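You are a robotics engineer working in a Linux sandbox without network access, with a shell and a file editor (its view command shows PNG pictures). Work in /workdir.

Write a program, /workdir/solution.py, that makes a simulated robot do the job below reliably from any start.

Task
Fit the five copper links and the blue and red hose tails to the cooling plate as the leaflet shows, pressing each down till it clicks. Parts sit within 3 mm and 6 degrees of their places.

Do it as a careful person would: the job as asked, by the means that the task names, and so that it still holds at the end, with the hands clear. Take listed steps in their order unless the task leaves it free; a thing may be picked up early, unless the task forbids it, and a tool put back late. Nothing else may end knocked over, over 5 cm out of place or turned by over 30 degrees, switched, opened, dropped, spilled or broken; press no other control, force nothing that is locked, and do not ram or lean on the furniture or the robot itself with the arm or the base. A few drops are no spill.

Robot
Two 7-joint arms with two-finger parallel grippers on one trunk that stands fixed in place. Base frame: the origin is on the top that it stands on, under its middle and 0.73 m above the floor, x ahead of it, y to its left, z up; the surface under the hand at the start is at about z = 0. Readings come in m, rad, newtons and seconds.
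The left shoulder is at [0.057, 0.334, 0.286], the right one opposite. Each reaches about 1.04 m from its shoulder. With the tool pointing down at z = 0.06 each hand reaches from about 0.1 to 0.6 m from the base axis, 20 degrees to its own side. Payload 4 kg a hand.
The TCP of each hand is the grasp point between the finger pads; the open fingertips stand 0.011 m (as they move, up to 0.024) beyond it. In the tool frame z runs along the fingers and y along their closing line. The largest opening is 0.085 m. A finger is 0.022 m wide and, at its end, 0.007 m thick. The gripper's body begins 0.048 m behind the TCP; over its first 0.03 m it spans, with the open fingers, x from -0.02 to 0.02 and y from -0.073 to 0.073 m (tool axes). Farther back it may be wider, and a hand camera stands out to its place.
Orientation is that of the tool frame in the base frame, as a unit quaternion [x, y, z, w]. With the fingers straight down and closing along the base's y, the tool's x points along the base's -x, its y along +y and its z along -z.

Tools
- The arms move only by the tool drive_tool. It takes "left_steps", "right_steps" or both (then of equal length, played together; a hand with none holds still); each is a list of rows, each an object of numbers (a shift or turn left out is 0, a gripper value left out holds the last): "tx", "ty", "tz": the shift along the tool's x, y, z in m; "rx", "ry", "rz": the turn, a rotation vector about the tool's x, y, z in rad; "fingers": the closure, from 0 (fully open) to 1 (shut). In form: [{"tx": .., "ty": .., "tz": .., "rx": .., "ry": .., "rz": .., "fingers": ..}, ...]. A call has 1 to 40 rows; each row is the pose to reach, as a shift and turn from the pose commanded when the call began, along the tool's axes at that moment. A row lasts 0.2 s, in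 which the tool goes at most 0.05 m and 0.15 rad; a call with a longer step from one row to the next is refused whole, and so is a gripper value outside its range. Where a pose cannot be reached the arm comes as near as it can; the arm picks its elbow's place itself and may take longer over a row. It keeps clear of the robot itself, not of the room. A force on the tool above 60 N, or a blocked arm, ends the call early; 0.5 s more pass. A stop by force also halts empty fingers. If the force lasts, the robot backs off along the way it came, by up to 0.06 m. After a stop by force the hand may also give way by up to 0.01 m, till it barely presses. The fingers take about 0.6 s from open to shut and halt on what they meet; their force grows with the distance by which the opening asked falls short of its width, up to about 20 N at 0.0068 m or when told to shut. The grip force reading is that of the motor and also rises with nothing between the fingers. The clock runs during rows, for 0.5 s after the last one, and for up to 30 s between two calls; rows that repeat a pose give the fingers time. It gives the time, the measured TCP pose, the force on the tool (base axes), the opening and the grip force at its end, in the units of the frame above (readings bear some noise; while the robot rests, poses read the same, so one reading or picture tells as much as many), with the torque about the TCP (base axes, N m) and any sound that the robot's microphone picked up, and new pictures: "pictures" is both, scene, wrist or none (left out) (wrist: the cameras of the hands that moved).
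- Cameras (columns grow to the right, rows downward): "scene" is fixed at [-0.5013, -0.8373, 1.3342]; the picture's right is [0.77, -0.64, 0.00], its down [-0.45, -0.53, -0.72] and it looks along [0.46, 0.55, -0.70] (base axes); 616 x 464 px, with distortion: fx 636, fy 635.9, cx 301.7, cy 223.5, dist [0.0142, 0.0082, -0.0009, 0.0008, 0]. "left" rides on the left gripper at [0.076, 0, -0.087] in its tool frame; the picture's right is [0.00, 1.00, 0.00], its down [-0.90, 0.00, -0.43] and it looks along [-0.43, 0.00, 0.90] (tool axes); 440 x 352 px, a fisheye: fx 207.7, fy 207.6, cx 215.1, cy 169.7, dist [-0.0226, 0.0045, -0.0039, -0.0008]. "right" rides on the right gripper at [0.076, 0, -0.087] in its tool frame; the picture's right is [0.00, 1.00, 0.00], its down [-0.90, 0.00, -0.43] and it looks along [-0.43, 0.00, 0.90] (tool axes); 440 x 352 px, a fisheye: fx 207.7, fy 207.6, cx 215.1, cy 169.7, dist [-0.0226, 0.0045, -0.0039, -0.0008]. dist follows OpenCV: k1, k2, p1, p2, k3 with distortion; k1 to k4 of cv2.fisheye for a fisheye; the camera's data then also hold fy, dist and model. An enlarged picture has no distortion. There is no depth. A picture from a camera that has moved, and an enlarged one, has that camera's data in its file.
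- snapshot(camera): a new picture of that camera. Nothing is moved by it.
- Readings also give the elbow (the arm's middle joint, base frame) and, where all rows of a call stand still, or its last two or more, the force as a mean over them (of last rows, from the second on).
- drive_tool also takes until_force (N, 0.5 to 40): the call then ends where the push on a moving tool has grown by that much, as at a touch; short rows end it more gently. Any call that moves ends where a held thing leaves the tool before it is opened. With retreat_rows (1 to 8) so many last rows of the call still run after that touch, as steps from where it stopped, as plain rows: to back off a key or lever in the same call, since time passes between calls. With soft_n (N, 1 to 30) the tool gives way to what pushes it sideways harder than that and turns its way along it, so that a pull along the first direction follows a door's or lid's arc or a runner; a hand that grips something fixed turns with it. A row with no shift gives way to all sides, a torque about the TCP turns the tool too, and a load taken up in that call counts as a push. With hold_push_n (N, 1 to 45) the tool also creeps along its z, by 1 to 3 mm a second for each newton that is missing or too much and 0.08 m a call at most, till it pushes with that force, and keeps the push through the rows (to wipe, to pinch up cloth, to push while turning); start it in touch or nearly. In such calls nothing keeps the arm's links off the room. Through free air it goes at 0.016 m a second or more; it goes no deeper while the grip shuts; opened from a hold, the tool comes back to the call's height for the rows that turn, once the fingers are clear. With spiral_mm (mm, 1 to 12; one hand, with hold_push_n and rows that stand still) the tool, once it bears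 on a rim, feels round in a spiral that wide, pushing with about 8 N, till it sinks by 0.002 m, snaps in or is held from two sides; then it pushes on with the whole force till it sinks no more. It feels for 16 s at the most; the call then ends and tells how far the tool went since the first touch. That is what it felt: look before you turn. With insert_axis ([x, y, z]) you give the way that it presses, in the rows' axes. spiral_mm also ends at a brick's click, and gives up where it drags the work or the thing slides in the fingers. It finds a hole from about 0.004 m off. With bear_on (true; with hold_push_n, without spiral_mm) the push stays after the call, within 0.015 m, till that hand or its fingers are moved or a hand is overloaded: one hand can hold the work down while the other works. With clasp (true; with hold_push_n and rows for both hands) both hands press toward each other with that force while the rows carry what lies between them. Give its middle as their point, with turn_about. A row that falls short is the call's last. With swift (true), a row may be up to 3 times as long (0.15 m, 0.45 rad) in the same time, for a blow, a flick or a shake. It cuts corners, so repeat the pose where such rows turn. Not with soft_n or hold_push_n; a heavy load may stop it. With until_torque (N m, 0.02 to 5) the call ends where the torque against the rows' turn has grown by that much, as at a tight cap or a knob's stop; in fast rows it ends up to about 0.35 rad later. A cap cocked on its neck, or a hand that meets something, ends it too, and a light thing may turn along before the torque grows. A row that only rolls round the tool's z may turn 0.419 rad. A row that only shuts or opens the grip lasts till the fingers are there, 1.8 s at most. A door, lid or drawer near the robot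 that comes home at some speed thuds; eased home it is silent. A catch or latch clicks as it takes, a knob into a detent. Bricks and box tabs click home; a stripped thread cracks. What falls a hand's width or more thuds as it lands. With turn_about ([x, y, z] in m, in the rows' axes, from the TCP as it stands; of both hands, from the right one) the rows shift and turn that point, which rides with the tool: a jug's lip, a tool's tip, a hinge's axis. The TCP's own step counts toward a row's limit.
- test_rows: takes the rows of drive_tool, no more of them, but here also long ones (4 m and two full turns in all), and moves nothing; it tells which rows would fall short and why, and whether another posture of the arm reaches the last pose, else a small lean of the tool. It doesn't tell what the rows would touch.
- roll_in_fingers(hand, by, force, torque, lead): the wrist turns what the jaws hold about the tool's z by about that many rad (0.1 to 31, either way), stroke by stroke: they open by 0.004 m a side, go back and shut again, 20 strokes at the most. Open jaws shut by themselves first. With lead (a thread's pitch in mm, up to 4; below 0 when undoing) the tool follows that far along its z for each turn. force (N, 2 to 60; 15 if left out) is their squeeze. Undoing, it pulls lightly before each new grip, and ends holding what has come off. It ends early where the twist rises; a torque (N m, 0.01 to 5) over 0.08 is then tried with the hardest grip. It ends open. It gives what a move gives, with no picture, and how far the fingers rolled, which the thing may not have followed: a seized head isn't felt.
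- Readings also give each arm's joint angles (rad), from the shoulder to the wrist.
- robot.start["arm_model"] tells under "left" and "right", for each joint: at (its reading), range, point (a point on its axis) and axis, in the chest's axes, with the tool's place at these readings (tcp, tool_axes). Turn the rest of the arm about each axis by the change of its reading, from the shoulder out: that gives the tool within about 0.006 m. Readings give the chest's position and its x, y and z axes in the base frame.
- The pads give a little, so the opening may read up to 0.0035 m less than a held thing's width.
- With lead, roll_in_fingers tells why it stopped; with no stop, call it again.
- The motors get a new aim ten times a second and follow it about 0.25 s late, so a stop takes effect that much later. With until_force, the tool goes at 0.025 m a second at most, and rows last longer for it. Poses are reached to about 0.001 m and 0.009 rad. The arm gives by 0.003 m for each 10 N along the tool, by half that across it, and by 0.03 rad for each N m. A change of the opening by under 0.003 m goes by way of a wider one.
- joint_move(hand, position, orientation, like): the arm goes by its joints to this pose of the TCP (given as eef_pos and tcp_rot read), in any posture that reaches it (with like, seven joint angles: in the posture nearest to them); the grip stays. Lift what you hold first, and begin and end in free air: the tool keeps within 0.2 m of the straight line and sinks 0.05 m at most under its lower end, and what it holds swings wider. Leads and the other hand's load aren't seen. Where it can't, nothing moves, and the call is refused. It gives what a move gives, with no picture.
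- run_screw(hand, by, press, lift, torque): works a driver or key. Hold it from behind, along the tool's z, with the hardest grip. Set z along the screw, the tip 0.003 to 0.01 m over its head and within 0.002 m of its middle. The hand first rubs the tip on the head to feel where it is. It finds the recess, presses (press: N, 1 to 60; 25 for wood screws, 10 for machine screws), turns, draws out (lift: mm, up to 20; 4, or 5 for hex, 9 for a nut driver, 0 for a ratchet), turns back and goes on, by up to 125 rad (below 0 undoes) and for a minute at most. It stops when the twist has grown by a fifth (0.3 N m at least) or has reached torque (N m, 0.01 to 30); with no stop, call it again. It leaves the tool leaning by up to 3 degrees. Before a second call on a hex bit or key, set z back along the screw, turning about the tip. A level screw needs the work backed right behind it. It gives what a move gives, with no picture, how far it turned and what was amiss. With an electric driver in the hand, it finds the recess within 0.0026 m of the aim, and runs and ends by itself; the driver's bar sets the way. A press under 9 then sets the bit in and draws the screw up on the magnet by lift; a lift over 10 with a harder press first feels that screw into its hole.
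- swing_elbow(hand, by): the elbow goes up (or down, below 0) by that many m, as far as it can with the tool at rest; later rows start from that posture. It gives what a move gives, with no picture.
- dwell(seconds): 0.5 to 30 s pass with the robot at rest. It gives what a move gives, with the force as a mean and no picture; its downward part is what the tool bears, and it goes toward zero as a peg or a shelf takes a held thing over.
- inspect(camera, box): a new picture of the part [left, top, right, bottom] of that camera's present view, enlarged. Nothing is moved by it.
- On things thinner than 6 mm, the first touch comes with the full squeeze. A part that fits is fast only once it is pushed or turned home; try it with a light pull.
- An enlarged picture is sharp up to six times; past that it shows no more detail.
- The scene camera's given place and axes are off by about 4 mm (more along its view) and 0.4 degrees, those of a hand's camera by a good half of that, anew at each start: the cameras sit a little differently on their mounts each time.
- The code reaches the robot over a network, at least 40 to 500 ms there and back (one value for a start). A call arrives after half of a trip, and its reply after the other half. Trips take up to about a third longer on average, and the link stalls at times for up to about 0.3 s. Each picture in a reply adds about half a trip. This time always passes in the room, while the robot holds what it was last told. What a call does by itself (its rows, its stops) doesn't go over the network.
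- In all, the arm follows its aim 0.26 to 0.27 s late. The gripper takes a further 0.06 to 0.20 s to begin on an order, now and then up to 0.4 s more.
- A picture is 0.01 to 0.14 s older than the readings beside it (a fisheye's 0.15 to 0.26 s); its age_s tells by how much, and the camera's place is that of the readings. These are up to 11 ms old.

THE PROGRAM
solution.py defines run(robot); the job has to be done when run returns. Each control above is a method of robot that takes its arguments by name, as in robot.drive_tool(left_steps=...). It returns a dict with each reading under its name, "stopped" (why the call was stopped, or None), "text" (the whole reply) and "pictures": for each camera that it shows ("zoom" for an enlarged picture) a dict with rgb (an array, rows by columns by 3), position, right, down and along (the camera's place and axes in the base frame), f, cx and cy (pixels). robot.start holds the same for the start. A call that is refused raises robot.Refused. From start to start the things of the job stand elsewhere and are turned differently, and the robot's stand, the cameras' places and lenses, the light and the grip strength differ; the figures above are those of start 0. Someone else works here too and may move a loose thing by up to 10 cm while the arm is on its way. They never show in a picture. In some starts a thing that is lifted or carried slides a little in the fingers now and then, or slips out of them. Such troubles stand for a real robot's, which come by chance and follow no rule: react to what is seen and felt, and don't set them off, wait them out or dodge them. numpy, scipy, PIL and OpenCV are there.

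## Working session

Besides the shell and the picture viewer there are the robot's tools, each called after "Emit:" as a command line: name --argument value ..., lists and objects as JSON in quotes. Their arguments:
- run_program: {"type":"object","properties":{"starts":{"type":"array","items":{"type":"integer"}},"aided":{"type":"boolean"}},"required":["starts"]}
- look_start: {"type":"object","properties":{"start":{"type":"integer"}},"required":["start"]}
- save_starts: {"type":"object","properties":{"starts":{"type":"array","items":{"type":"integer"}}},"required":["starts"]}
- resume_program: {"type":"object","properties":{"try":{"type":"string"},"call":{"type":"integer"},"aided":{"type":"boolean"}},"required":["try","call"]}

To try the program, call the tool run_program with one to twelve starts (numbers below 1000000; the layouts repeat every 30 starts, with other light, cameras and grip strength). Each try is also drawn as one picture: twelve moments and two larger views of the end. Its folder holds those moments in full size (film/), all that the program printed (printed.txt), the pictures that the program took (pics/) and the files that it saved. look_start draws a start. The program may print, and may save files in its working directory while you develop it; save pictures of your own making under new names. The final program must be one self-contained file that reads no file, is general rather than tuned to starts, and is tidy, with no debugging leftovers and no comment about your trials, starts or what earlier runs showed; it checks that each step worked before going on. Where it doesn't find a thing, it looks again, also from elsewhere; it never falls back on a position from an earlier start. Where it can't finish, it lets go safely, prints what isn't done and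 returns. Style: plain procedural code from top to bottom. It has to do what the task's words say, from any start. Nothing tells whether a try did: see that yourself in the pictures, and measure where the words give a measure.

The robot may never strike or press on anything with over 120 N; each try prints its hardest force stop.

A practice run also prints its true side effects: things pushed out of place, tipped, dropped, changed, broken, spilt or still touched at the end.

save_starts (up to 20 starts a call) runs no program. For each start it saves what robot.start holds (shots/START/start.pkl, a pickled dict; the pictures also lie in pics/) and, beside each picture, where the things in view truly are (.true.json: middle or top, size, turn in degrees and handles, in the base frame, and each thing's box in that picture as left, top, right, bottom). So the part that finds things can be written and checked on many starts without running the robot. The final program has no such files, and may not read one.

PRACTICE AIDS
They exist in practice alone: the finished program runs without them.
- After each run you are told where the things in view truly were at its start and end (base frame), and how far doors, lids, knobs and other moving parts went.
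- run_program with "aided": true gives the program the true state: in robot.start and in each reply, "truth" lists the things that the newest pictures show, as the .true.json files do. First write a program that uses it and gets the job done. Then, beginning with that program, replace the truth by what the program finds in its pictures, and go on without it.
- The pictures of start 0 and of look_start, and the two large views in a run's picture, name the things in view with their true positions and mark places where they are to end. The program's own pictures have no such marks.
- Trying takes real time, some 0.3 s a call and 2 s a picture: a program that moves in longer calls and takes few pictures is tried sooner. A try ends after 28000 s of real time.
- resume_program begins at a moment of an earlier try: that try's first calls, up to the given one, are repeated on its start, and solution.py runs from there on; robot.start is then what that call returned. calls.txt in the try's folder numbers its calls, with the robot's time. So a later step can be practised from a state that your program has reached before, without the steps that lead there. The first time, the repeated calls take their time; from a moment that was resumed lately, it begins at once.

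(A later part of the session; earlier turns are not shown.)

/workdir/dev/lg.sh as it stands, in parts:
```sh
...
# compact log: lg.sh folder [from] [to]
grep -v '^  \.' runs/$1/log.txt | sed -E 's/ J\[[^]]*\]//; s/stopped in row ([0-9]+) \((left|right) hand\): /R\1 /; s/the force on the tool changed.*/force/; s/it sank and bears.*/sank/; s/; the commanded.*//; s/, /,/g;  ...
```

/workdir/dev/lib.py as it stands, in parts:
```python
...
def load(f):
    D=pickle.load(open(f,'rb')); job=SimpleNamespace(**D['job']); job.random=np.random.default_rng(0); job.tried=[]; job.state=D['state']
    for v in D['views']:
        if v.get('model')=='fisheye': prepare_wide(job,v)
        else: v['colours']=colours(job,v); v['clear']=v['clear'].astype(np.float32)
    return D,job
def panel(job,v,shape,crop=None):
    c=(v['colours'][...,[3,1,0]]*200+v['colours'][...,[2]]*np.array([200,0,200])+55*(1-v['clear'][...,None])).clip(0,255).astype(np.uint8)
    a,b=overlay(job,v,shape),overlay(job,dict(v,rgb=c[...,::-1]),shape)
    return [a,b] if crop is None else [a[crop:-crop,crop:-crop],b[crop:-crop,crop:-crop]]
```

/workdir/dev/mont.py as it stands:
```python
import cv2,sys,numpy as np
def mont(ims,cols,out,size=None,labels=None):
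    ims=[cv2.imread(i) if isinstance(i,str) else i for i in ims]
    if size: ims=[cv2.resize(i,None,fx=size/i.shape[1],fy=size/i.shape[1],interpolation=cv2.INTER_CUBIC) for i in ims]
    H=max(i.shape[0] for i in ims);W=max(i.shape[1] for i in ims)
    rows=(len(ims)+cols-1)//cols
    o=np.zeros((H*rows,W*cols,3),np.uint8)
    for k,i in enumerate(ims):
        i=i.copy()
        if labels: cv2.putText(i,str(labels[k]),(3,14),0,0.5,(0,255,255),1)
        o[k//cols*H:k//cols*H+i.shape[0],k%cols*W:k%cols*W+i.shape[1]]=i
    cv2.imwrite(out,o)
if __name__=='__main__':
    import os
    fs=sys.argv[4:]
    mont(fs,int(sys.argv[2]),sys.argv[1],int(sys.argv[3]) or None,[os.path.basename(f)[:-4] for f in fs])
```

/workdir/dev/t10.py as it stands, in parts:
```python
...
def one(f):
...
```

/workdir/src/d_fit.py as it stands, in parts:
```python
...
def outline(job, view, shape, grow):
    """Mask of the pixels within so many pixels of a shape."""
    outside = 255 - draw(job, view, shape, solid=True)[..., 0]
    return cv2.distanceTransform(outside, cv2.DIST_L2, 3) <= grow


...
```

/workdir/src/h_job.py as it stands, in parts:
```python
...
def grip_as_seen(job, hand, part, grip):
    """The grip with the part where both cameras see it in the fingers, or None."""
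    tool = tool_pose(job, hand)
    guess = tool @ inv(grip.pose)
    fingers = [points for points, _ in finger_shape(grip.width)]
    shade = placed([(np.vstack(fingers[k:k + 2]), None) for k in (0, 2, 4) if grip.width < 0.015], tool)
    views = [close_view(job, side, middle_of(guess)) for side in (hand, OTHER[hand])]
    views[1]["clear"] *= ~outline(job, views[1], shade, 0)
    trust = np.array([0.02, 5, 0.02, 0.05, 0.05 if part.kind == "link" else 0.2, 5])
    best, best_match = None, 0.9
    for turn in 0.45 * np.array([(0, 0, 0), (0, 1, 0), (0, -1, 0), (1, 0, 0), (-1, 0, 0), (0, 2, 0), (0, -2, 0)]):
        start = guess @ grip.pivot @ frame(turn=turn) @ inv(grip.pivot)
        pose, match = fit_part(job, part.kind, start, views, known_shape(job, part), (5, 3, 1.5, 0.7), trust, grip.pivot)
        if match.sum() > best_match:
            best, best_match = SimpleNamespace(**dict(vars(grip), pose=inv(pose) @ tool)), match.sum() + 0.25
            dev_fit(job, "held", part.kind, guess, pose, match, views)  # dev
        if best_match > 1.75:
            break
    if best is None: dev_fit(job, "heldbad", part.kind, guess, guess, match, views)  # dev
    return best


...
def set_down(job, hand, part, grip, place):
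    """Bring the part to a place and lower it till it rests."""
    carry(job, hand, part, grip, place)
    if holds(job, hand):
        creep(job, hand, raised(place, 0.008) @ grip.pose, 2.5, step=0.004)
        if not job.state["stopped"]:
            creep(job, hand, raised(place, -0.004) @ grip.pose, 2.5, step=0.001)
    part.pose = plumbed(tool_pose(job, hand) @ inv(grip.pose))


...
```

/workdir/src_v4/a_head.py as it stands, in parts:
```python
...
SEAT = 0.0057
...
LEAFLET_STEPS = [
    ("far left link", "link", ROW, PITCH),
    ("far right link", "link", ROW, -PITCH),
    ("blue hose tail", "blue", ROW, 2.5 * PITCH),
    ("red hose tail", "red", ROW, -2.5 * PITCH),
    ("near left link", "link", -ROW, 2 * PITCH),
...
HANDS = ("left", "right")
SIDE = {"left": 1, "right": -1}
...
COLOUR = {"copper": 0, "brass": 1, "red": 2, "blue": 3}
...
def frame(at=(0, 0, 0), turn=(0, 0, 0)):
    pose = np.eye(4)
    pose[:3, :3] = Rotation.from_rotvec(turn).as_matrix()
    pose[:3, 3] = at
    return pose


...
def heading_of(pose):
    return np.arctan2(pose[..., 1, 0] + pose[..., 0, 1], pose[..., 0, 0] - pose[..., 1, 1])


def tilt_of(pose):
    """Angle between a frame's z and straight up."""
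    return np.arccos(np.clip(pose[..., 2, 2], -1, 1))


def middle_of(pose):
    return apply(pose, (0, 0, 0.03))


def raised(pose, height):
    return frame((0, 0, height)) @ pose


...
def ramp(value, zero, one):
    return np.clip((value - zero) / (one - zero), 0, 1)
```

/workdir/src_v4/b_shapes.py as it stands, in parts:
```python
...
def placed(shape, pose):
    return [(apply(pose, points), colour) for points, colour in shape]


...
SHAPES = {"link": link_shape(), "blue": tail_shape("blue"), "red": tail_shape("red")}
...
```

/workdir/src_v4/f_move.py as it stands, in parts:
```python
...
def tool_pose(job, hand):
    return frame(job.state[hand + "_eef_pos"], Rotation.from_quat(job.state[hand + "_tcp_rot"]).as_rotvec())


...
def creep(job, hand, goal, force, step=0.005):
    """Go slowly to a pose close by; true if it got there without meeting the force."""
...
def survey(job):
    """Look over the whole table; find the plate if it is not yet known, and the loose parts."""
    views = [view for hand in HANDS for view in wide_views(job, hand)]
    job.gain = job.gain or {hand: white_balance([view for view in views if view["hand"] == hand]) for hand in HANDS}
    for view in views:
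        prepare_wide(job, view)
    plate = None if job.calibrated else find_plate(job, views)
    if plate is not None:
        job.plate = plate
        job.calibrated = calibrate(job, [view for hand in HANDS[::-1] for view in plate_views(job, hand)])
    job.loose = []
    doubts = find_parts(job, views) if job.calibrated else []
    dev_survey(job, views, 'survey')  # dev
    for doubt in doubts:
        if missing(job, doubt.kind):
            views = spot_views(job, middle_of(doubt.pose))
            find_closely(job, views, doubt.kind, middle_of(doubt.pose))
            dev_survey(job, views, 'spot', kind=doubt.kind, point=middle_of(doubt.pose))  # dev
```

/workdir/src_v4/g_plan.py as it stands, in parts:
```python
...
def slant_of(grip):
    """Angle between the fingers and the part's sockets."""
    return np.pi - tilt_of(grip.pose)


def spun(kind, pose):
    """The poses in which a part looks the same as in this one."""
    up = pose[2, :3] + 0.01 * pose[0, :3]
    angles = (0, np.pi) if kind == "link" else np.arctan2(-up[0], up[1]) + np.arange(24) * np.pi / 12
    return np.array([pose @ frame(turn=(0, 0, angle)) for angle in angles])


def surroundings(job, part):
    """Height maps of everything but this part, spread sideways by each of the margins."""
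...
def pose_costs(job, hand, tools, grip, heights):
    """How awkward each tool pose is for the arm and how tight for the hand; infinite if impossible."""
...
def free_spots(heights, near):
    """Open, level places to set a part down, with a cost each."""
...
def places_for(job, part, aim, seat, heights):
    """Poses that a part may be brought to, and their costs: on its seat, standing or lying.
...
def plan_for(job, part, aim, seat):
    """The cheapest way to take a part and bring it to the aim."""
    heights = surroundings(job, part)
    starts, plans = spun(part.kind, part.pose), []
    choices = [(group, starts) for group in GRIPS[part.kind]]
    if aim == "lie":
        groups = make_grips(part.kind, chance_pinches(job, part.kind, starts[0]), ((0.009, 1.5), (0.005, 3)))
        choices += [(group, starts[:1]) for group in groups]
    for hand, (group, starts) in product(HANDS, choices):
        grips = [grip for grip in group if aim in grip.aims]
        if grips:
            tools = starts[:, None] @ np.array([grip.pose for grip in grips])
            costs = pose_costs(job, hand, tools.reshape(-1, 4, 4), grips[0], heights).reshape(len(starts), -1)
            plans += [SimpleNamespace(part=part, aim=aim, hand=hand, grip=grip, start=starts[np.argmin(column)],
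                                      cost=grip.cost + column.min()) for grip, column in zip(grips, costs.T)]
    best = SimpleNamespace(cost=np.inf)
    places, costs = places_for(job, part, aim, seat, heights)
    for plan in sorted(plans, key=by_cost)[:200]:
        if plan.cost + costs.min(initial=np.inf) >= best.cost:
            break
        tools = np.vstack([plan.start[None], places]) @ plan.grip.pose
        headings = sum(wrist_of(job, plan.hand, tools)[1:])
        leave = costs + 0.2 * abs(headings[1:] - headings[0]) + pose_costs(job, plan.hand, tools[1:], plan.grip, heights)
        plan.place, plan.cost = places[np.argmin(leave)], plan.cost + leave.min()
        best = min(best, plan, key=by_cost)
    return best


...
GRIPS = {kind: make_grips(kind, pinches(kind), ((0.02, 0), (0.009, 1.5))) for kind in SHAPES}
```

```bash
cd /workdir && cat > dev/t10show.py <<'EOF'
import sys
src=open('dev/t10.py').read().split("if __name__")[0]; exec(src)
def dev_fit(job,tag,kind,guess,pose,match,views):
    job.last=match; global KEEP; KEEP=(job,kind,pose,views)
ims=[]
for f in sys.argv[1:]:
    print(*one(f)[:9]); job,kind,pose,views=KEEP
    for v in views: ims+=panel(job,v,placed(SHAPES[kind],pose),100)
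mont(ims,4,'pics/m1.png',size=300)
EOF
python3 dev/t10show.py runs/017_start19/106_held.pkl runs/016_start17/123_held.pkl runs/016_start18/107_held.pkl runs/017_start20/126_held.pkl
```

```text
017_start19/106_held blue 10 True [-1.3 -4.7 -3.4] 2.4 0 [0.68 0.94] 15
016_start17/123_held blue 10 True [0.4 1.3 0.9] -23.6 0 [0.61 0.83] 12
016_start18/107_held blue 10 True [1.4 2.  0.8] -6.8 0 [0.58 0.94] 0
017_start20/126_held red 10 True [-0.1 -0.2  0.5] 0.7 0 [0.51 0.95] 28
```

View /workdir/pics/m1.png

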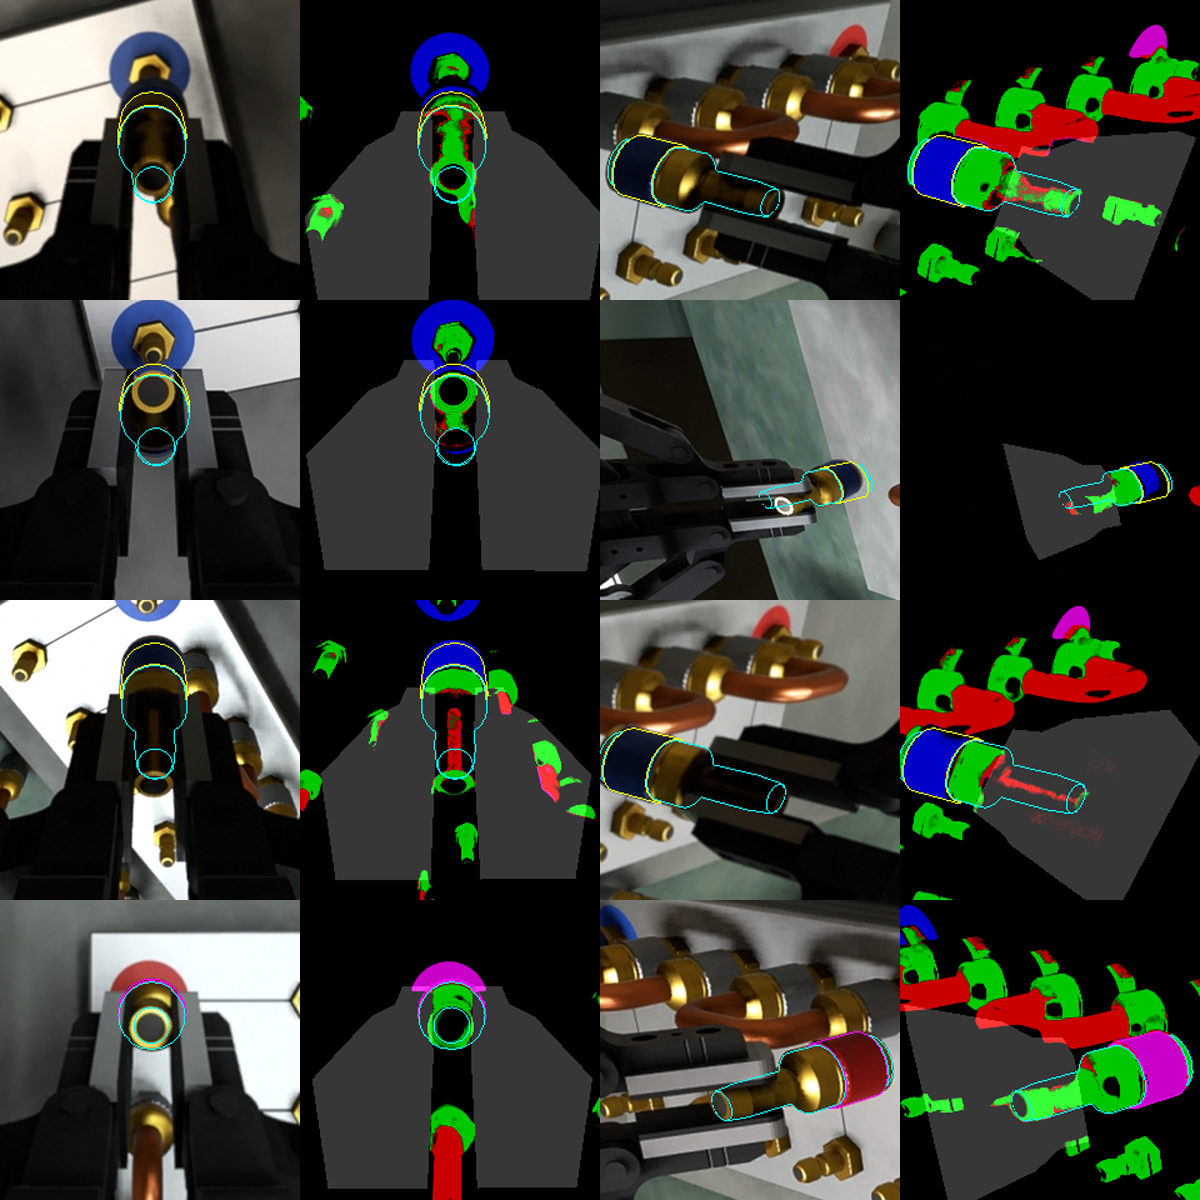

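```bash
cd /workdir && python3 - <<'EOF'
p='src/h_job.py'; s=open(p).read()
s=s.replace('''    views[1]["clear"] *= ~outline(job, views[1], shade, 0)
''','''    for view in views:
        dim = (view["rgb"].max(2) < 100) & (view["colours"][..., COLOUR["copper" if part.kind == "link" else "brass"]] < 0.6)
        view["clear"] *= ~(outline(job, view, shade, 0) & dim)
''')
open(p,'w').write(s)
EOF
export OMP_NUM_THREADS=1 OPENBLAS_NUM_THREADS=1 MALLOC_TRIM_THRESHOLD_=4000000000 MALLOC_MMAP_THRESHOLD_=1000000000; time python3 dev/t10.py 'runs/01[4-7]*/*_held*.pkl'
```

```text
(False, 10) 66 err med/90 [0.98 2.69] tilt [ 0.8 12.8] time 1.4
(False, 20) 18 err med/90 [1.23 1.69] tilt [0.8 1.6] time 1.0
(False, 52) 1 err med/90 [0.94 0.94] tilt [0.1 0.1] time 1.0
(True, 9) 131 err med/90 [0.79 1.3 ] tilt [0.5 1.1] time 0.6
(True, 20) 32 err med/90 [0.73 1.58] tilt [0.5 0.9] time 0.7
015_start13/243_held blue 20 True [-1.2 -0.5  2.6] 0.6 0 [0.9  0.67] 65
016_start17/115_held blue 10 True [0.8 2.4 0.3] -24.1 0 [0.8  0.85] 8
016_start17/123_held blue 10 True [0.6 2.5 0.4] -25.7 0 [0.68 0.83] 12
016_start18/107_held blue 10 True [0.9 1.2 0.4] -7.7 0 [0.94 0.95] 0
017_start19/106_held blue 10 True [-1.  -3.6 -2.5] 0.7 0 [0.9  0.93] 15
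017_start20/134_held red 10 True [ 0.2  3.9 -1.2] -22.2 0 [0.72 0.85] 5
017_start20/143_heldbad red 10 True [-0.6  9.6  2.6] -11.1 0 [0.77 0.19] 17
017_start20/152_heldbad red 10 True [-0.4 11.5 -1.4] -29.7 0 [0.64 0.31] 17
017_start22/232_heldbad red 10 True [ 1.3  1.8 23.3] 14.5 0 [0.78 0.27] 57
017_start25/158_held blue 10 True [ 1.   1.9 -0.3] -19.5 0 [0.78 0.84] 7
017_start25/174_heldbad blue 10 True [0.3 1.4 3.5] -14.4 0 [0.94 0.84] 11
017_start27/123_held red 10 True [0.9 1.7 2. ] 1.3 0 [0.96 0.92] 15
real	1m56.979s
user	3m47.319s
sys	0m0.719s
```

```bash
cd /workdir && cat > dev/t10b.py <<'EOF'
import sys
src=open('dev/t10.py').read().split("if __name__")[0]; exec(src)
def two(f):
    D=pickle.load(open(f,'rb'))
    if D['kind']=='link': return None
    r=one(f)
    if not r or r[2]!=10: return None
    job=SimpleNamespace(state=D['state']); h=D['views'][0]['hand']; T=tool_pose(job,h); g=inv(D['guess'])@T
    return (round(-SIDE[h]*np.sin(heading_of(T)),1),int(np.sign(g[2,0])*r[8]))+r
with Pool(2) as pool: R=[r for r in pool.map(two,sorted(glob.glob('runs/01[4-7]*/*_held*.pkl')),2) if r]
for r in sorted(R,key=lambda r:r[:2]): print(*r[:3],*r[6:8],r[9],end=' | ')
EOF
export OMP_NUM_THREADS=1 OPENBLAS_NUM_THREADS=1 MALLOC_TRIM_THRESHOLD_=4000000000 MALLOC_MMAP_THRESHOLD_=1000000000; python3 dev/t10b.py | sed 's/_start/s/g; s/_held//g; s/  */ /g'
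```

```text
-0.9 -42 016s16/145 [-0. 0.4 0.3] 0.3 [0.99 0.96] | -0.9 -15 014s8/095 [-0.2 1. -0.6] 0.5 [0.98 0.93] | -0.9 -15 017s26/145 [-0.1 0.5 0.3] 0.1 [0.98 0.92] | 0.0 65 015s5/324bad [ 0.6 -0. 0.6] 1.5 [0.99 0.82] | 0.7 0 014s0/097 [-0.1 -0. 0.8] 1.3 [0.97 0.96] | 0.7 0 014s6/137 [ 0.1 -0.1 0.7] 0.3 [0.94 0.96] | 0.7 0 015s10/156 [-0.7 0.5 0. ] 1.2 [0.98 0.97] | 0.7 0 015s10/174 [-0.6 -0.5 0.6] 0.7 [0.93 0.96] | 0.7 0 015s12/390 [0.2 0.5 0.6] 0.3 [0.94 0.94] | 0.7 0 016s11/120 [-0.5 -0.1 -0.2] 0.8 [0.9 0.97] | 0.7 0 016s14/211 [ 0.5 0.1 -0.2] 0.9 [0.92 0.97] | 0.7 0 016s15/103 [ 0.3 0. -0.7] 0.5 [0.9 0.95] | 0.7 0 016s16/183 [ 0.7 -0.4 -0. ] -0.1 [0.92 0.94] | 0.7 0 017s23/113 [-0.2 -0.5 0.2] 1.4 [0.98 0.97] | 0.7 0 017s23/132 [0.2 0.7 0.7] 0.3 [0.92 0.95] | 0.7 0 017s24/114 [-1.1 0.4 -0. ] 1.0 [0.95 0.94] | 0.7 0 017s27/104 [0.2 0.5 0.1] 1.0 [0.89 0.94] | 0.9 -15 015s13/279 [-0.9 -0.6 -0.3] 0.9 [0.95 0.96] | 0.9 -15 015s5/358 [0.2 0.7 0.2] 2.3 [0.97 0.96] | 0.9 -15 016s15/122 [-0.9 -0.4 -0. ] 0.4 [0.96 0.97] | 0.9 -15 017s25/297 [-1.1 1.2 -1.3] 0.3 [0.97 0.97] | 0.9 -15 017s27/123 [0.9 1.7 2. ] 1.3 [0.96 0.92] | 0.9 -15 017s29/163 [0.2 0.4 1.2] 0.6 [0.93 0.97] | 0.9 -11 017s25/166bad [-0.2 0.3 1. ] -4.4 [0.8 0.92] | 0.9 -11 017s25/174bad [0.3 1.4 3.5] -14.4 [0.94 0.84] | 0.9 -1 016s18/115 [0.6 1.1 0.2] -5.5 [0.92 0.95] | 0.9 0 014s0/116 [-0.4 -1.2 -0.5] 0.8 [0.92 0.96] | 0.9 0 014s3/099 [-0.2 -0.3 0.1] 0.4 [0.93 0.97] | 0.9 0 014s3/118 [-0.4 0.4 0.1] 0.7 [0.98 0.98] | 0.9 0 014s4/096 [ 0.3 -0.7 0.2] 0.6 [0.99 0.97] | 0.9 0 014s4/114 [-0.1 0.1 0.1] 0.1 [0.93 0.97] | 0.9 0 014s6/099 [-0.2 -0.2 -0. ] 0.9 [0.92 0.96] | 0.9 0 014s8/112 [-0.2 -0.8 -0.6] 0.4 [0.9 0.94] | 0.9 0 014s9/098 [ 0.5 -0.2 -0.7] 1.1 [0.92 0.97] | 0.9 0 014s9/184 [ 0.3 -0.2 0.4] 0.8 [0.94 0.94] |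 0.9 0 015s12/211 [0.3 0.3 1. ] 1.6 [0.92 0.94] | 0.9 0 015s13/262 [-0.3 0.4 0.1] 0.5 [0.89 0.89] | 0.9 0 015s5/236 [ 0.2 0.1 -0.4] 0.8 [0.89 0.94] | 0.9 0 016s11/138 [0.5 0.1 0.1] 0.5 [0.93 0.96] | 0.9 0 016s16/164 [ 0.1 -0.6 1.4] 1.2 [0.98 0.96] | 0.9 0 016s17/144 [0.1 0.9 1.1] 0.8 [0.96 0.97] | 0.9 0 016s18/107 [0.9 1.2 0.4] -7.7 [0.94 0.95] | 0.9 0 016s18/135 [ 0.1 -0.7 -0.3] 0.2 [0.97 0.98] | 0.9 0 017s19/125 [0. 0.2 0. ] 0.2 [0.92 0.94] | 0.9 0 017s21/109 [0.6 0.8 1.2] -0.4 [0.8 0.91] | 0.9 0 017s21/127 [1. 1.7 1.5] 1.2 [0.94 0.96] | 0.9 0 017s22/148 [-0. 0.2 0.3] 1.0 [0.77 0.92] | 0.9 0 017s25/316 [-0.1 0.9 0.4] 0.8 [0.94 0.96] | 0.9 7 017s25/158 [ 1. 1.9 -0.3] -19.5 [0.78 0.84] | 0.9 15 017s20/106 [-0.6 -0.3 -1. ] 1.4 [0.9 0.96] | 0.9 15 017s29/143 [-0.1 -0.3 0.4] 0.4 [0.93 0.91] | 0.9 28 017s25/150 [-0.5 -0.6 0.4] -0.2 [0.51 0.94] | 0.9 57 017s22/232bad [ 1.3 1.8 23.3] 14.5 [0.78 0.27] | 1.0 -17 017s20/143bad [-0.6 9.6 2.6] -11.1 [0.77 0.19] | 1.0 -17 017s20/152bad [-0.4 11.5 -1.4] -29.7 [0.64 0.31] | 1.0 0 017s20/232 [0.4 0.9 0.3] 2.3 [0.97 0.94] | 1.0 0 017s22/305 [ 0.7 -0.4 0.6] 0.4 [0.97 0.97] | 1.0 0 017s24/134 [-0.2 -0. 0.7] 0.6 [0.97 0.97] | 1.0 5 017s20/134 [ 0.2 3.9 -1.2] -22.2 [0.72 0.85] | 1.0 8 016s17/115 [0.8 2.4 0.3] -24.1 [0.8 0.85] | 1.0 12 016s17/123 [0.6 2.5 0.4] -25.7 [0.68 0.83] | 1.0 15 016s14/192 [0.4 0.3 0.5] -0.1 [0.97 0.95] | 1.0 15 017s19/106 [-1. -3.6 -2.5] 0.7 [0.9 0.93] | 1.0 15 017s26/240 [-0.1 2.1 -0.8] 0.2 [0.96 0.96] | 1.0 28 016s17/107 [-0. -0.5 1. ] 0.1 [0.45 0.95] | 1.0 28 017s20/126 [-0.2 0.1 0.3] 0.8 [0.45 0.96] | 
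```

```bash
cd /workdir && python3 - <<'EOF'
p='src/h_job.py'; s=open(p).read()
s=s.replace("best, best_match = None, 0.9","best, best_match = None, 1.15").replace("match.sum() + 0.25","match.sum() + 0.12").replace("if best_match > 1.75:","if best_match > 1.9:")
open(p,'w').write(s)
EOF
export OMP_NUM_THREADS=1 OPENBLAS_NUM_THREADS=1 MALLOC_TRIM_THRESHOLD_=4000000000 MALLOC_MMAP_THRESHOLD_=1000000000; time python3 dev/t10.py 'runs/01[4-7]*/*_held*.pkl'
```

```text
(False, 10) 66 err med/90 [0.88 2.43] tilt [0.8 5. ] time 1.9
(False, 20) 18 err med/90 [1.23 1.69] tilt [0.8 1.6] time 1.9
(False, 52) 1 err med/90 [0.94 0.94] tilt [0.1 0.1] time 5.8
(True, 9) 131 err med/90 [0.79 1.3 ] tilt [0.5 1.1] time 0.7
(True, 20) 32 err med/90 [0.73 1.58] tilt [0.5 0.9] time 0.7
015_start13/243_held blue 20 True [-1.2 -0.5  2.6] 0.6 0 [0.9  0.67] 65
016_start17/123_held blue 10 True [-0.2  0.1 -0.6] 13.8 0 [0.71 0.92] 12
016_start18/107_held blue 10 True [0.9 1.2 0.4] -7.7 0 [0.94 0.95] 0
017_start19/106_held blue 10 True [-1.  -3.6 -2.5] 0.7 0 [0.9  0.93] 15
017_start20/143_heldbad red 10 False [-0.3  6.6 -2.6] -59.9 0 [0.77 0.19] 17
017_start20/152_heldbad red 10 False [ 0.1  6.8 -3.1] -60.9 0 [0.75 0.19] 17
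017_start22/232_heldbad red 10 False [ -8.7 -15.3  29. ] -35.5 0 [0.19 0.04] 57
017_start25/174_heldbad blue 10 True [0.3 1.4 3.5] -14.4 0 [0.94 0.84] 11
017_start27/123_held red 10 True [0.9 1.7 2. ] 1.3 0 [0.96 0.92] 15
real	2m29.212s
user	4m50.491s
sys	0m0.778s
```

```bash
cd /workdir && python3 - <<'EOF'
p='src/g_plan.py'; s=open(p).read()
s=s.replace('''        leave = costs + 0.2 * abs(headings[1:] - headings[0]) + pose_costs(job, plan.hand, tools[1:], plan.grip, heights)
''','''        leave = costs + pose_costs(job, plan.hand, tools[1:], plan.grip, heights) + 0.2 * abs(headings[1:] - headings[0])
        if aim == "seat" and part.kind != "link":
            leave += 2.5 * ramp(-SIDE[plan.hand] * np.sin(headings[1:]), 0.1, 0.9)
''').replace('''    """The cheapest way to take a part and bring it to the aim."""''','''    """The cheapest way to take a part and bring it to the aim.

    A hose tail is best seated with its side toward the other hand, whose camera then sees any lean.
    """''')
open(p,'w').write(s)
p='src/h_job.py'; s=open(p).read()
s=s.replace("creep(job, hand, raised(place, -0.004) @ grip.pose, 2.5, step=0.001)","creep(job, hand, raised(place, -0.02) @ grip.pose, 2.5, step=0.0014)")
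open(p,'w').write(s)
EOF
cat > dev/t11.py <<'EOF'
exec(open('dev/lib.py').read())
for f in sorted(sum([glob.glob(a) for a in sys.argv[1:]],[])):
    D,job=load(f); job.failures={h:[] for h in HANDS}
    seats=[job.plate@frame((x,y,SEAT),(0,0,np.pi/2)) for _,_,x,y in LEAFLET_STEPS]
    job.fitted=[SimpleNamespace(kind='link',pose=seats[k]) for k in range(2)]
    o=[]
    for p in job.loose:
        if p.kind=='link' or tilt_of(p.pose)>.5: continue
        P=plan_for(job,p,'seat',seats[2+(p.kind=='red')]); T=P.place@P.grip.pose
        o.append(f"{p.kind} {P.hand} c{P.cost:.1f} h{np.degrees(heading_of(T)):.0f} f{-SIDE[P.hand]*np.sin(heading_of(T)):.1f} sl{np.degrees(slant_of(P.grip)):.0f} o{P.grip.opening*1000:.0f}")
    print(f[5:-11],*o,sep=' | ')
EOF
python3 dev/t11.py 'runs/017*/05?_survey.pkl'
```

```text
017_start19/055 | blue left c1.3 h45 f-0.7 sl15 o30 | red right c0.4 h-60 f-0.9 sl0 o30
017_start20/054 | blue right c1.5 h0 f0.0 sl15 o30 | red right c1.9 h-30 f-0.5 sl28 o30
017_start21/055 | blue right c0.5 h-60 f-0.9 sl0 o30 | red right c0.4 h-60 f-0.9 sl0 o30
017_start22/056 | blue right c0.6 h-0 f-0.0 sl0 o30 | red right c0.5 h-60 f-0.9 sl0 o30
017_start23/052 | blue right c0.9 h-45 f-0.7 sl0 o30
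017_start24/056 | blue left c0.5 h60 f-0.9 sl0 o30
017_start25/055 | blue right c3.0 h-15 f-0.3 sl28 o30 | red right c0.4 h-45 f-0.7 sl0 o30
017_start26/054 | blue right c1.3 h-60 f-0.9 sl15 o30
017_start27/052 | blue right c0.6 h-0 f-0.0 sl0 o30 | red right c1.1 h-45 f-0.7 sl15 o30
017_start29/052 | blue left c1.1 h45 f-0.7 sl15 o30 | red right c1.1 h-45 f-0.7 sl15 o30
```

```bash
cd /workdir && grep -h "^PLAN.*\(lie\|stand\)" runs/016_start1[4-8]/log.txt runs/017*/log.txt | sed 's/\.0\([],]\)/\1/g; s/, /,/g' | cut -c6-140
```

```text
257 t634 link [164,-60,7] T97 right lie [315,-216,24] cost 2.5 slant 98 lean 1 tw -0.8/-1.5 w20/40
276 t691 link [300,-191,20] T98 right stand [380,-170,11] cost 4.7 slant 57 lean 41 tw 0.9/1.9 w20/40
167 t389 link [160,-158,7] T99 left lie [360,-240,24] cost 3.2 slant 115 lean 16 tw -1.3/-0.5 w20/40
186 t435 link [361,-269,22] T98 right stand [300,-270,12] cost 4.4 slant 57 lean 41 tw -1.1/-2.3 w20/40
93 t216 blue [115,32,8] T92 right lie [355,-196,22] cost 4.6 slant 98 lean 6 tw -1.3/-1.4 w20/40
111 t258 blue [341,-170,21] T92 left lie [335,-216,22] cost 1.6 slant 80 lean 12 tw 0.0/0.1 w20/40
129 t306 blue [321,-190,22] T92 left stand [320,-190,12] cost 4.2 slant 42 lean 50 tw 0.1/1.8 w10/30
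192 t502 link [107,184,8] T98 right lie [260,220,25] cost 8.0 slant 80 lean 18 tw -1.1/0.5 w20/40
211 t555 link [260,191,21] T98 right lie [335,216,25] cost 2.0 slant 80 lean 18 tw 0.5/-0.0 w20/40
228 t602 link [319,189,21] T98 left lie [335,236,25] cost 1.7 slant 98 lean 0 tw 1.5/1.5 w20/40
245 t657 link [319,210,21] T98 left stand [260,190,12] cost 10.9 slant 65 lean 33 tw -1.1/-2.5 w20/40
178 t367 link [112,176,7] T98 right lie [320,260,24] cost 6.2 slant 115 lean 17 tw 1.6/0.4 w20/40
197 t416 link [320,291,22] T98 left stand [320,450,-1] cost 6.4 slant 57 lean 41 tw 1.1/2.1 w20/40
239 t504 link [323,287,20] T97 left stand [320,250,11] cost 6.1 slant 57 lean 40 tw 1.1/-2.5 w20/40
202 t520 red [374,-210,20] T89 right stand [360,-230,11] cost 4.8 slant 57 lean 32 tw 0.5/2.4 w20/40
194 t486 red [452,-212,20] T94 right lie [334,265,22] cost 11.6 slant 90 lean 6 tw -0.2/-0.0 w52/57
215 t551 red [359,251,22] T92 left stand [360,250,12] cost 4.5 slant 57 lean 35 tw -0.2/-2.4 w20/40
272 t695 red [365,274,20] T94 left stand [360,250,12] cost 5.6 slant 65 lean 29 tw -1.4/-2.5 w20/40
220 t519 blue [303,186,19] T94 right stand [280,410,-0] cost 6.6 slant 65 lean 29 tw -1.3/0.5 w20/40
151 t359 red [171,-221,10] T91 right lie [375,-296,23] cost 3.8 slant 115 lean 24 tw -0.4/-0.9 w20/40
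169 t403 red [360,-270,22] T92 right stand [360,-270,12] cost 3.3 slant 42 lean 50 tw -2.1/-0.7 w10/30
209 t488 red [340,-268,20] T92 right stand [300,-230,12] cost 6.1 slant 65 lean 27 tw 1.3/2.5 w20/40
170 t352 link [169,297,8] T97 right lie [380,240,24] cost 7.3 slant 115 lean 18 tw 1.7/0.5 w20/40
190 t402 link [381,270,21] T98 left stand [300,-270,12] cost 4.8 slant 57 lean 41 tw 1.2/0.3 w20/40
210 t510 link [159,51,6] T99 right lie [380,200,24] cost 3.7 slant 115 lean 16 tw 1.6/0.6 w20/40
251 t604 link [160,51,6] T99 right lie [380,200,24] cost 3.7 slant 115 lean 16 tw 1.6/0.6 w20/40
290 t699 link [138,-28,6] T98 right lie [375,-296,24] cost 3.6 slant 98 lean 0 tw -2.1/-1.2 w20/40
309 t756 link [360,-269,21] T98 right stand [360,-270,11] cost 6.8 slant 65 lean 33 tw 1.3/2.6 w20/40
354 t860 link [324,-249,20] T98 left stand [340,-270,11] cost 7.8 slant 57 lean 41 tw -2.6/-1.4 w20/40
```

```bash
cd /workdir && ls runs/016_start17/2*before* runs/016_start16/1[0-3]*before* | tr '\n' ' '; cat > dev/t12.py <<'EOF'
exec(open('dev/lib.py').read())
for f in sys.argv[1:]:
    D,job=load(f); job.failures={h:[] for h in HANDS}
    p=min(job.loose,key=lambda p:norm(middle_of(p.pose)-middle_of(D['guess'])))
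    H=surroundings(job,p)
    print(f,(middle_of(p.pose)*1000).round(),'axis',p.pose[:3,2].round(2),'others',[(middle_of(q.pose)*1000).round()[:2].tolist() for q in job.loose if q is not p])
    print(' spots',[((s[:2]*1000).round().astype(int).tolist(),round(float(c),1)) for s,c in free_spots(H[...,1],p.pose[:3,3])])
    places,costs=places_for(job,p,'stand',None,H); st=spun(p.kind,p.pose)
    for hand in HANDS:
        R=[]
        for group in GRIPS[p.kind]:
            for g in group:
                if 'stand' in g.aims:
                    c=pose_costs(job,hand,st@g.pose,g,H)
                    if c.min()<15:
                        l=pose_costs(job,hand,places@g.pose,g,H); k=np.argmin(l+costs)
                        R.append((round(float(g.cost+c.min()+l[k]+costs[k]),1),'grip %.1f sl%.0f pick %.1f leave %.1f spot %.1f'%(g.cost,np.degrees(slant_of(g)),c.min(),l[k],costs[k]),(places[k,:2,3]*1000).round()))
        print(' ',hand,*sorted(R,key=lambda r:r[0])[:2])
EOF
python3 dev/t12.py runs/016_start17/21[0-9]_before.pkl runs/016_start17/23[0-9]_before.pkl runs/016_start17/25[0-9]_before.pkl runs/016_start16/11[0-9]_before.pkl
```

```text
runs/016_start16/117_before.pkl runs/016_start16/135_before.pkl runs/016_start17/216_before.pkl runs/016_start17/234_before.pkl runs/016_start17/250_before.pkl runs/016_start17/270_before.pkl runs/016_start17/216_before.pkl [260. 191.  21.] axis [ 0.   -0.99 -0.14] others []
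 spots [([260, 230], 0.1), ([320, 190], 0.3), ([260, -290], 2.0), ([260, 410], 2.8), ([340, 410], 2.8), ([400, 450], 3.1), ([320, -330], 3.3), ([220, 170], 3.9)]
  left (inf, 'grip 1.0 sl65 pick 2.6 leave inf spot 0.1', array([260., 230.])) (inf, 'grip 1.8 sl65 pick 2.6 leave inf spot 0.1', array([260., 230.]))
  right (inf, 'grip 1.0 sl65 pick 0.3 leave inf spot 0.1', array([260., 230.])) (inf, 'grip 1.8 sl65 pick 0.3 leave inf spot 0.1', array([260., 230.]))
runs/016_start17/234_before.pkl [319. 189.  21.] axis [-0.49 -0.86 -0.14] others []
 spots [([320, 210], 0.1), ([240, 210], 1.2), ([320, -290], 2.0), ([340, 410], 2.8), ([240, -270], 2.8), ([260, 410], 2.8), ([400, 450], 3.0), ([360, 150], 4.8)]
  left (inf, 'grip 1.0 sl65 pick 1.4 leave inf spot 0.1', array([320., 210.])) (inf, 'grip 1.8 sl65 pick 1.0 leave inf spot 0.1', array([320., 210.]))
  right (inf, 'grip 1.0 sl65 pick 0.7 leave inf spot 0.1', array([320., 210.])) (inf, 'grip 1.8 sl65 pick 0.3 leave inf spot 0.1', array([320., 210.]))
runs/016_start17/250_before.pkl [319. 210.  21.] axis [-0.5  -0.86 -0.14] others []
 spots [([320, 230], 0.1), ([260, 190], 0.4), ([320, -290], 2.1), ([340, 410], 2.7), ([260, 410], 2.8), ([240, -270], 2.9), ([400, 450], 2.9), ([220, 250], 4.1)]
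  left (10.9, 'grip 1.0 sl65 pick 6.4 leave 3.1 spot 0.4', array([260., 190.])) (11.7, 'grip 1.8 sl65 pick 6.4 leave 3.1 spot 0.4', array([260., 190.]))
  right (inf, 'grip 1.0 sl65 pick 0.3 leave inf spot 0.1', array([320., 230.])) (inf, 'grip 1.8 sl65 pick 0.3 leave inf spot 0.1', array([320., 230.]))
runs/016_start16/117_before.pkl [ 341. -170.   21.] axis [-0.5   0.87 -0.03] others [[177.0, 310.0], [282.0, 333.0], [116.0, 231.0], [334.0, -283.0]]
 spots [([320, -190], 0.2), ([240, -190], 1.3), ([360, -410], 2.9), ([280, -410], 2.9), ([220, -450], 3.2), ([340, 270], 3.6), ([280, -250], 4.6), ([360, -130], 4.8)]
  left (inf, 'grip 3.0 sl65 pick 0.2 leave inf spot 0.2', array([ 320., -190.])) (inf, 'grip 4.5 sl65 pick 0.2 leave inf spot 0.2', array([ 320., -190.]))
  right (11.9, 'grip 3.0 sl65 pick 6.3 leave 2.4 spot 0.2', array([ 320., -190.])) (12.7, 'grip 3.0 sl65 pick 0.9 leave 4.3 spot 4.6', array([ 280., -250.]))
```

```bash
cd /workdir && ls && wc -l src/*.py
```

```text
dev
pics
runs
shots
solution.py
solution_final_v3.py
src
src_v1
src_v2
src_v3
src_v4
start0
  100 src/a_head.py
  129 src/b_shapes.py
  146 src/c_see.py
   82 src/d_fit.py
  139 src/e_find.py
  209 src/f_move.py
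  235 src/g_plan.py
  208 src/h_job.py
 1248 total
```

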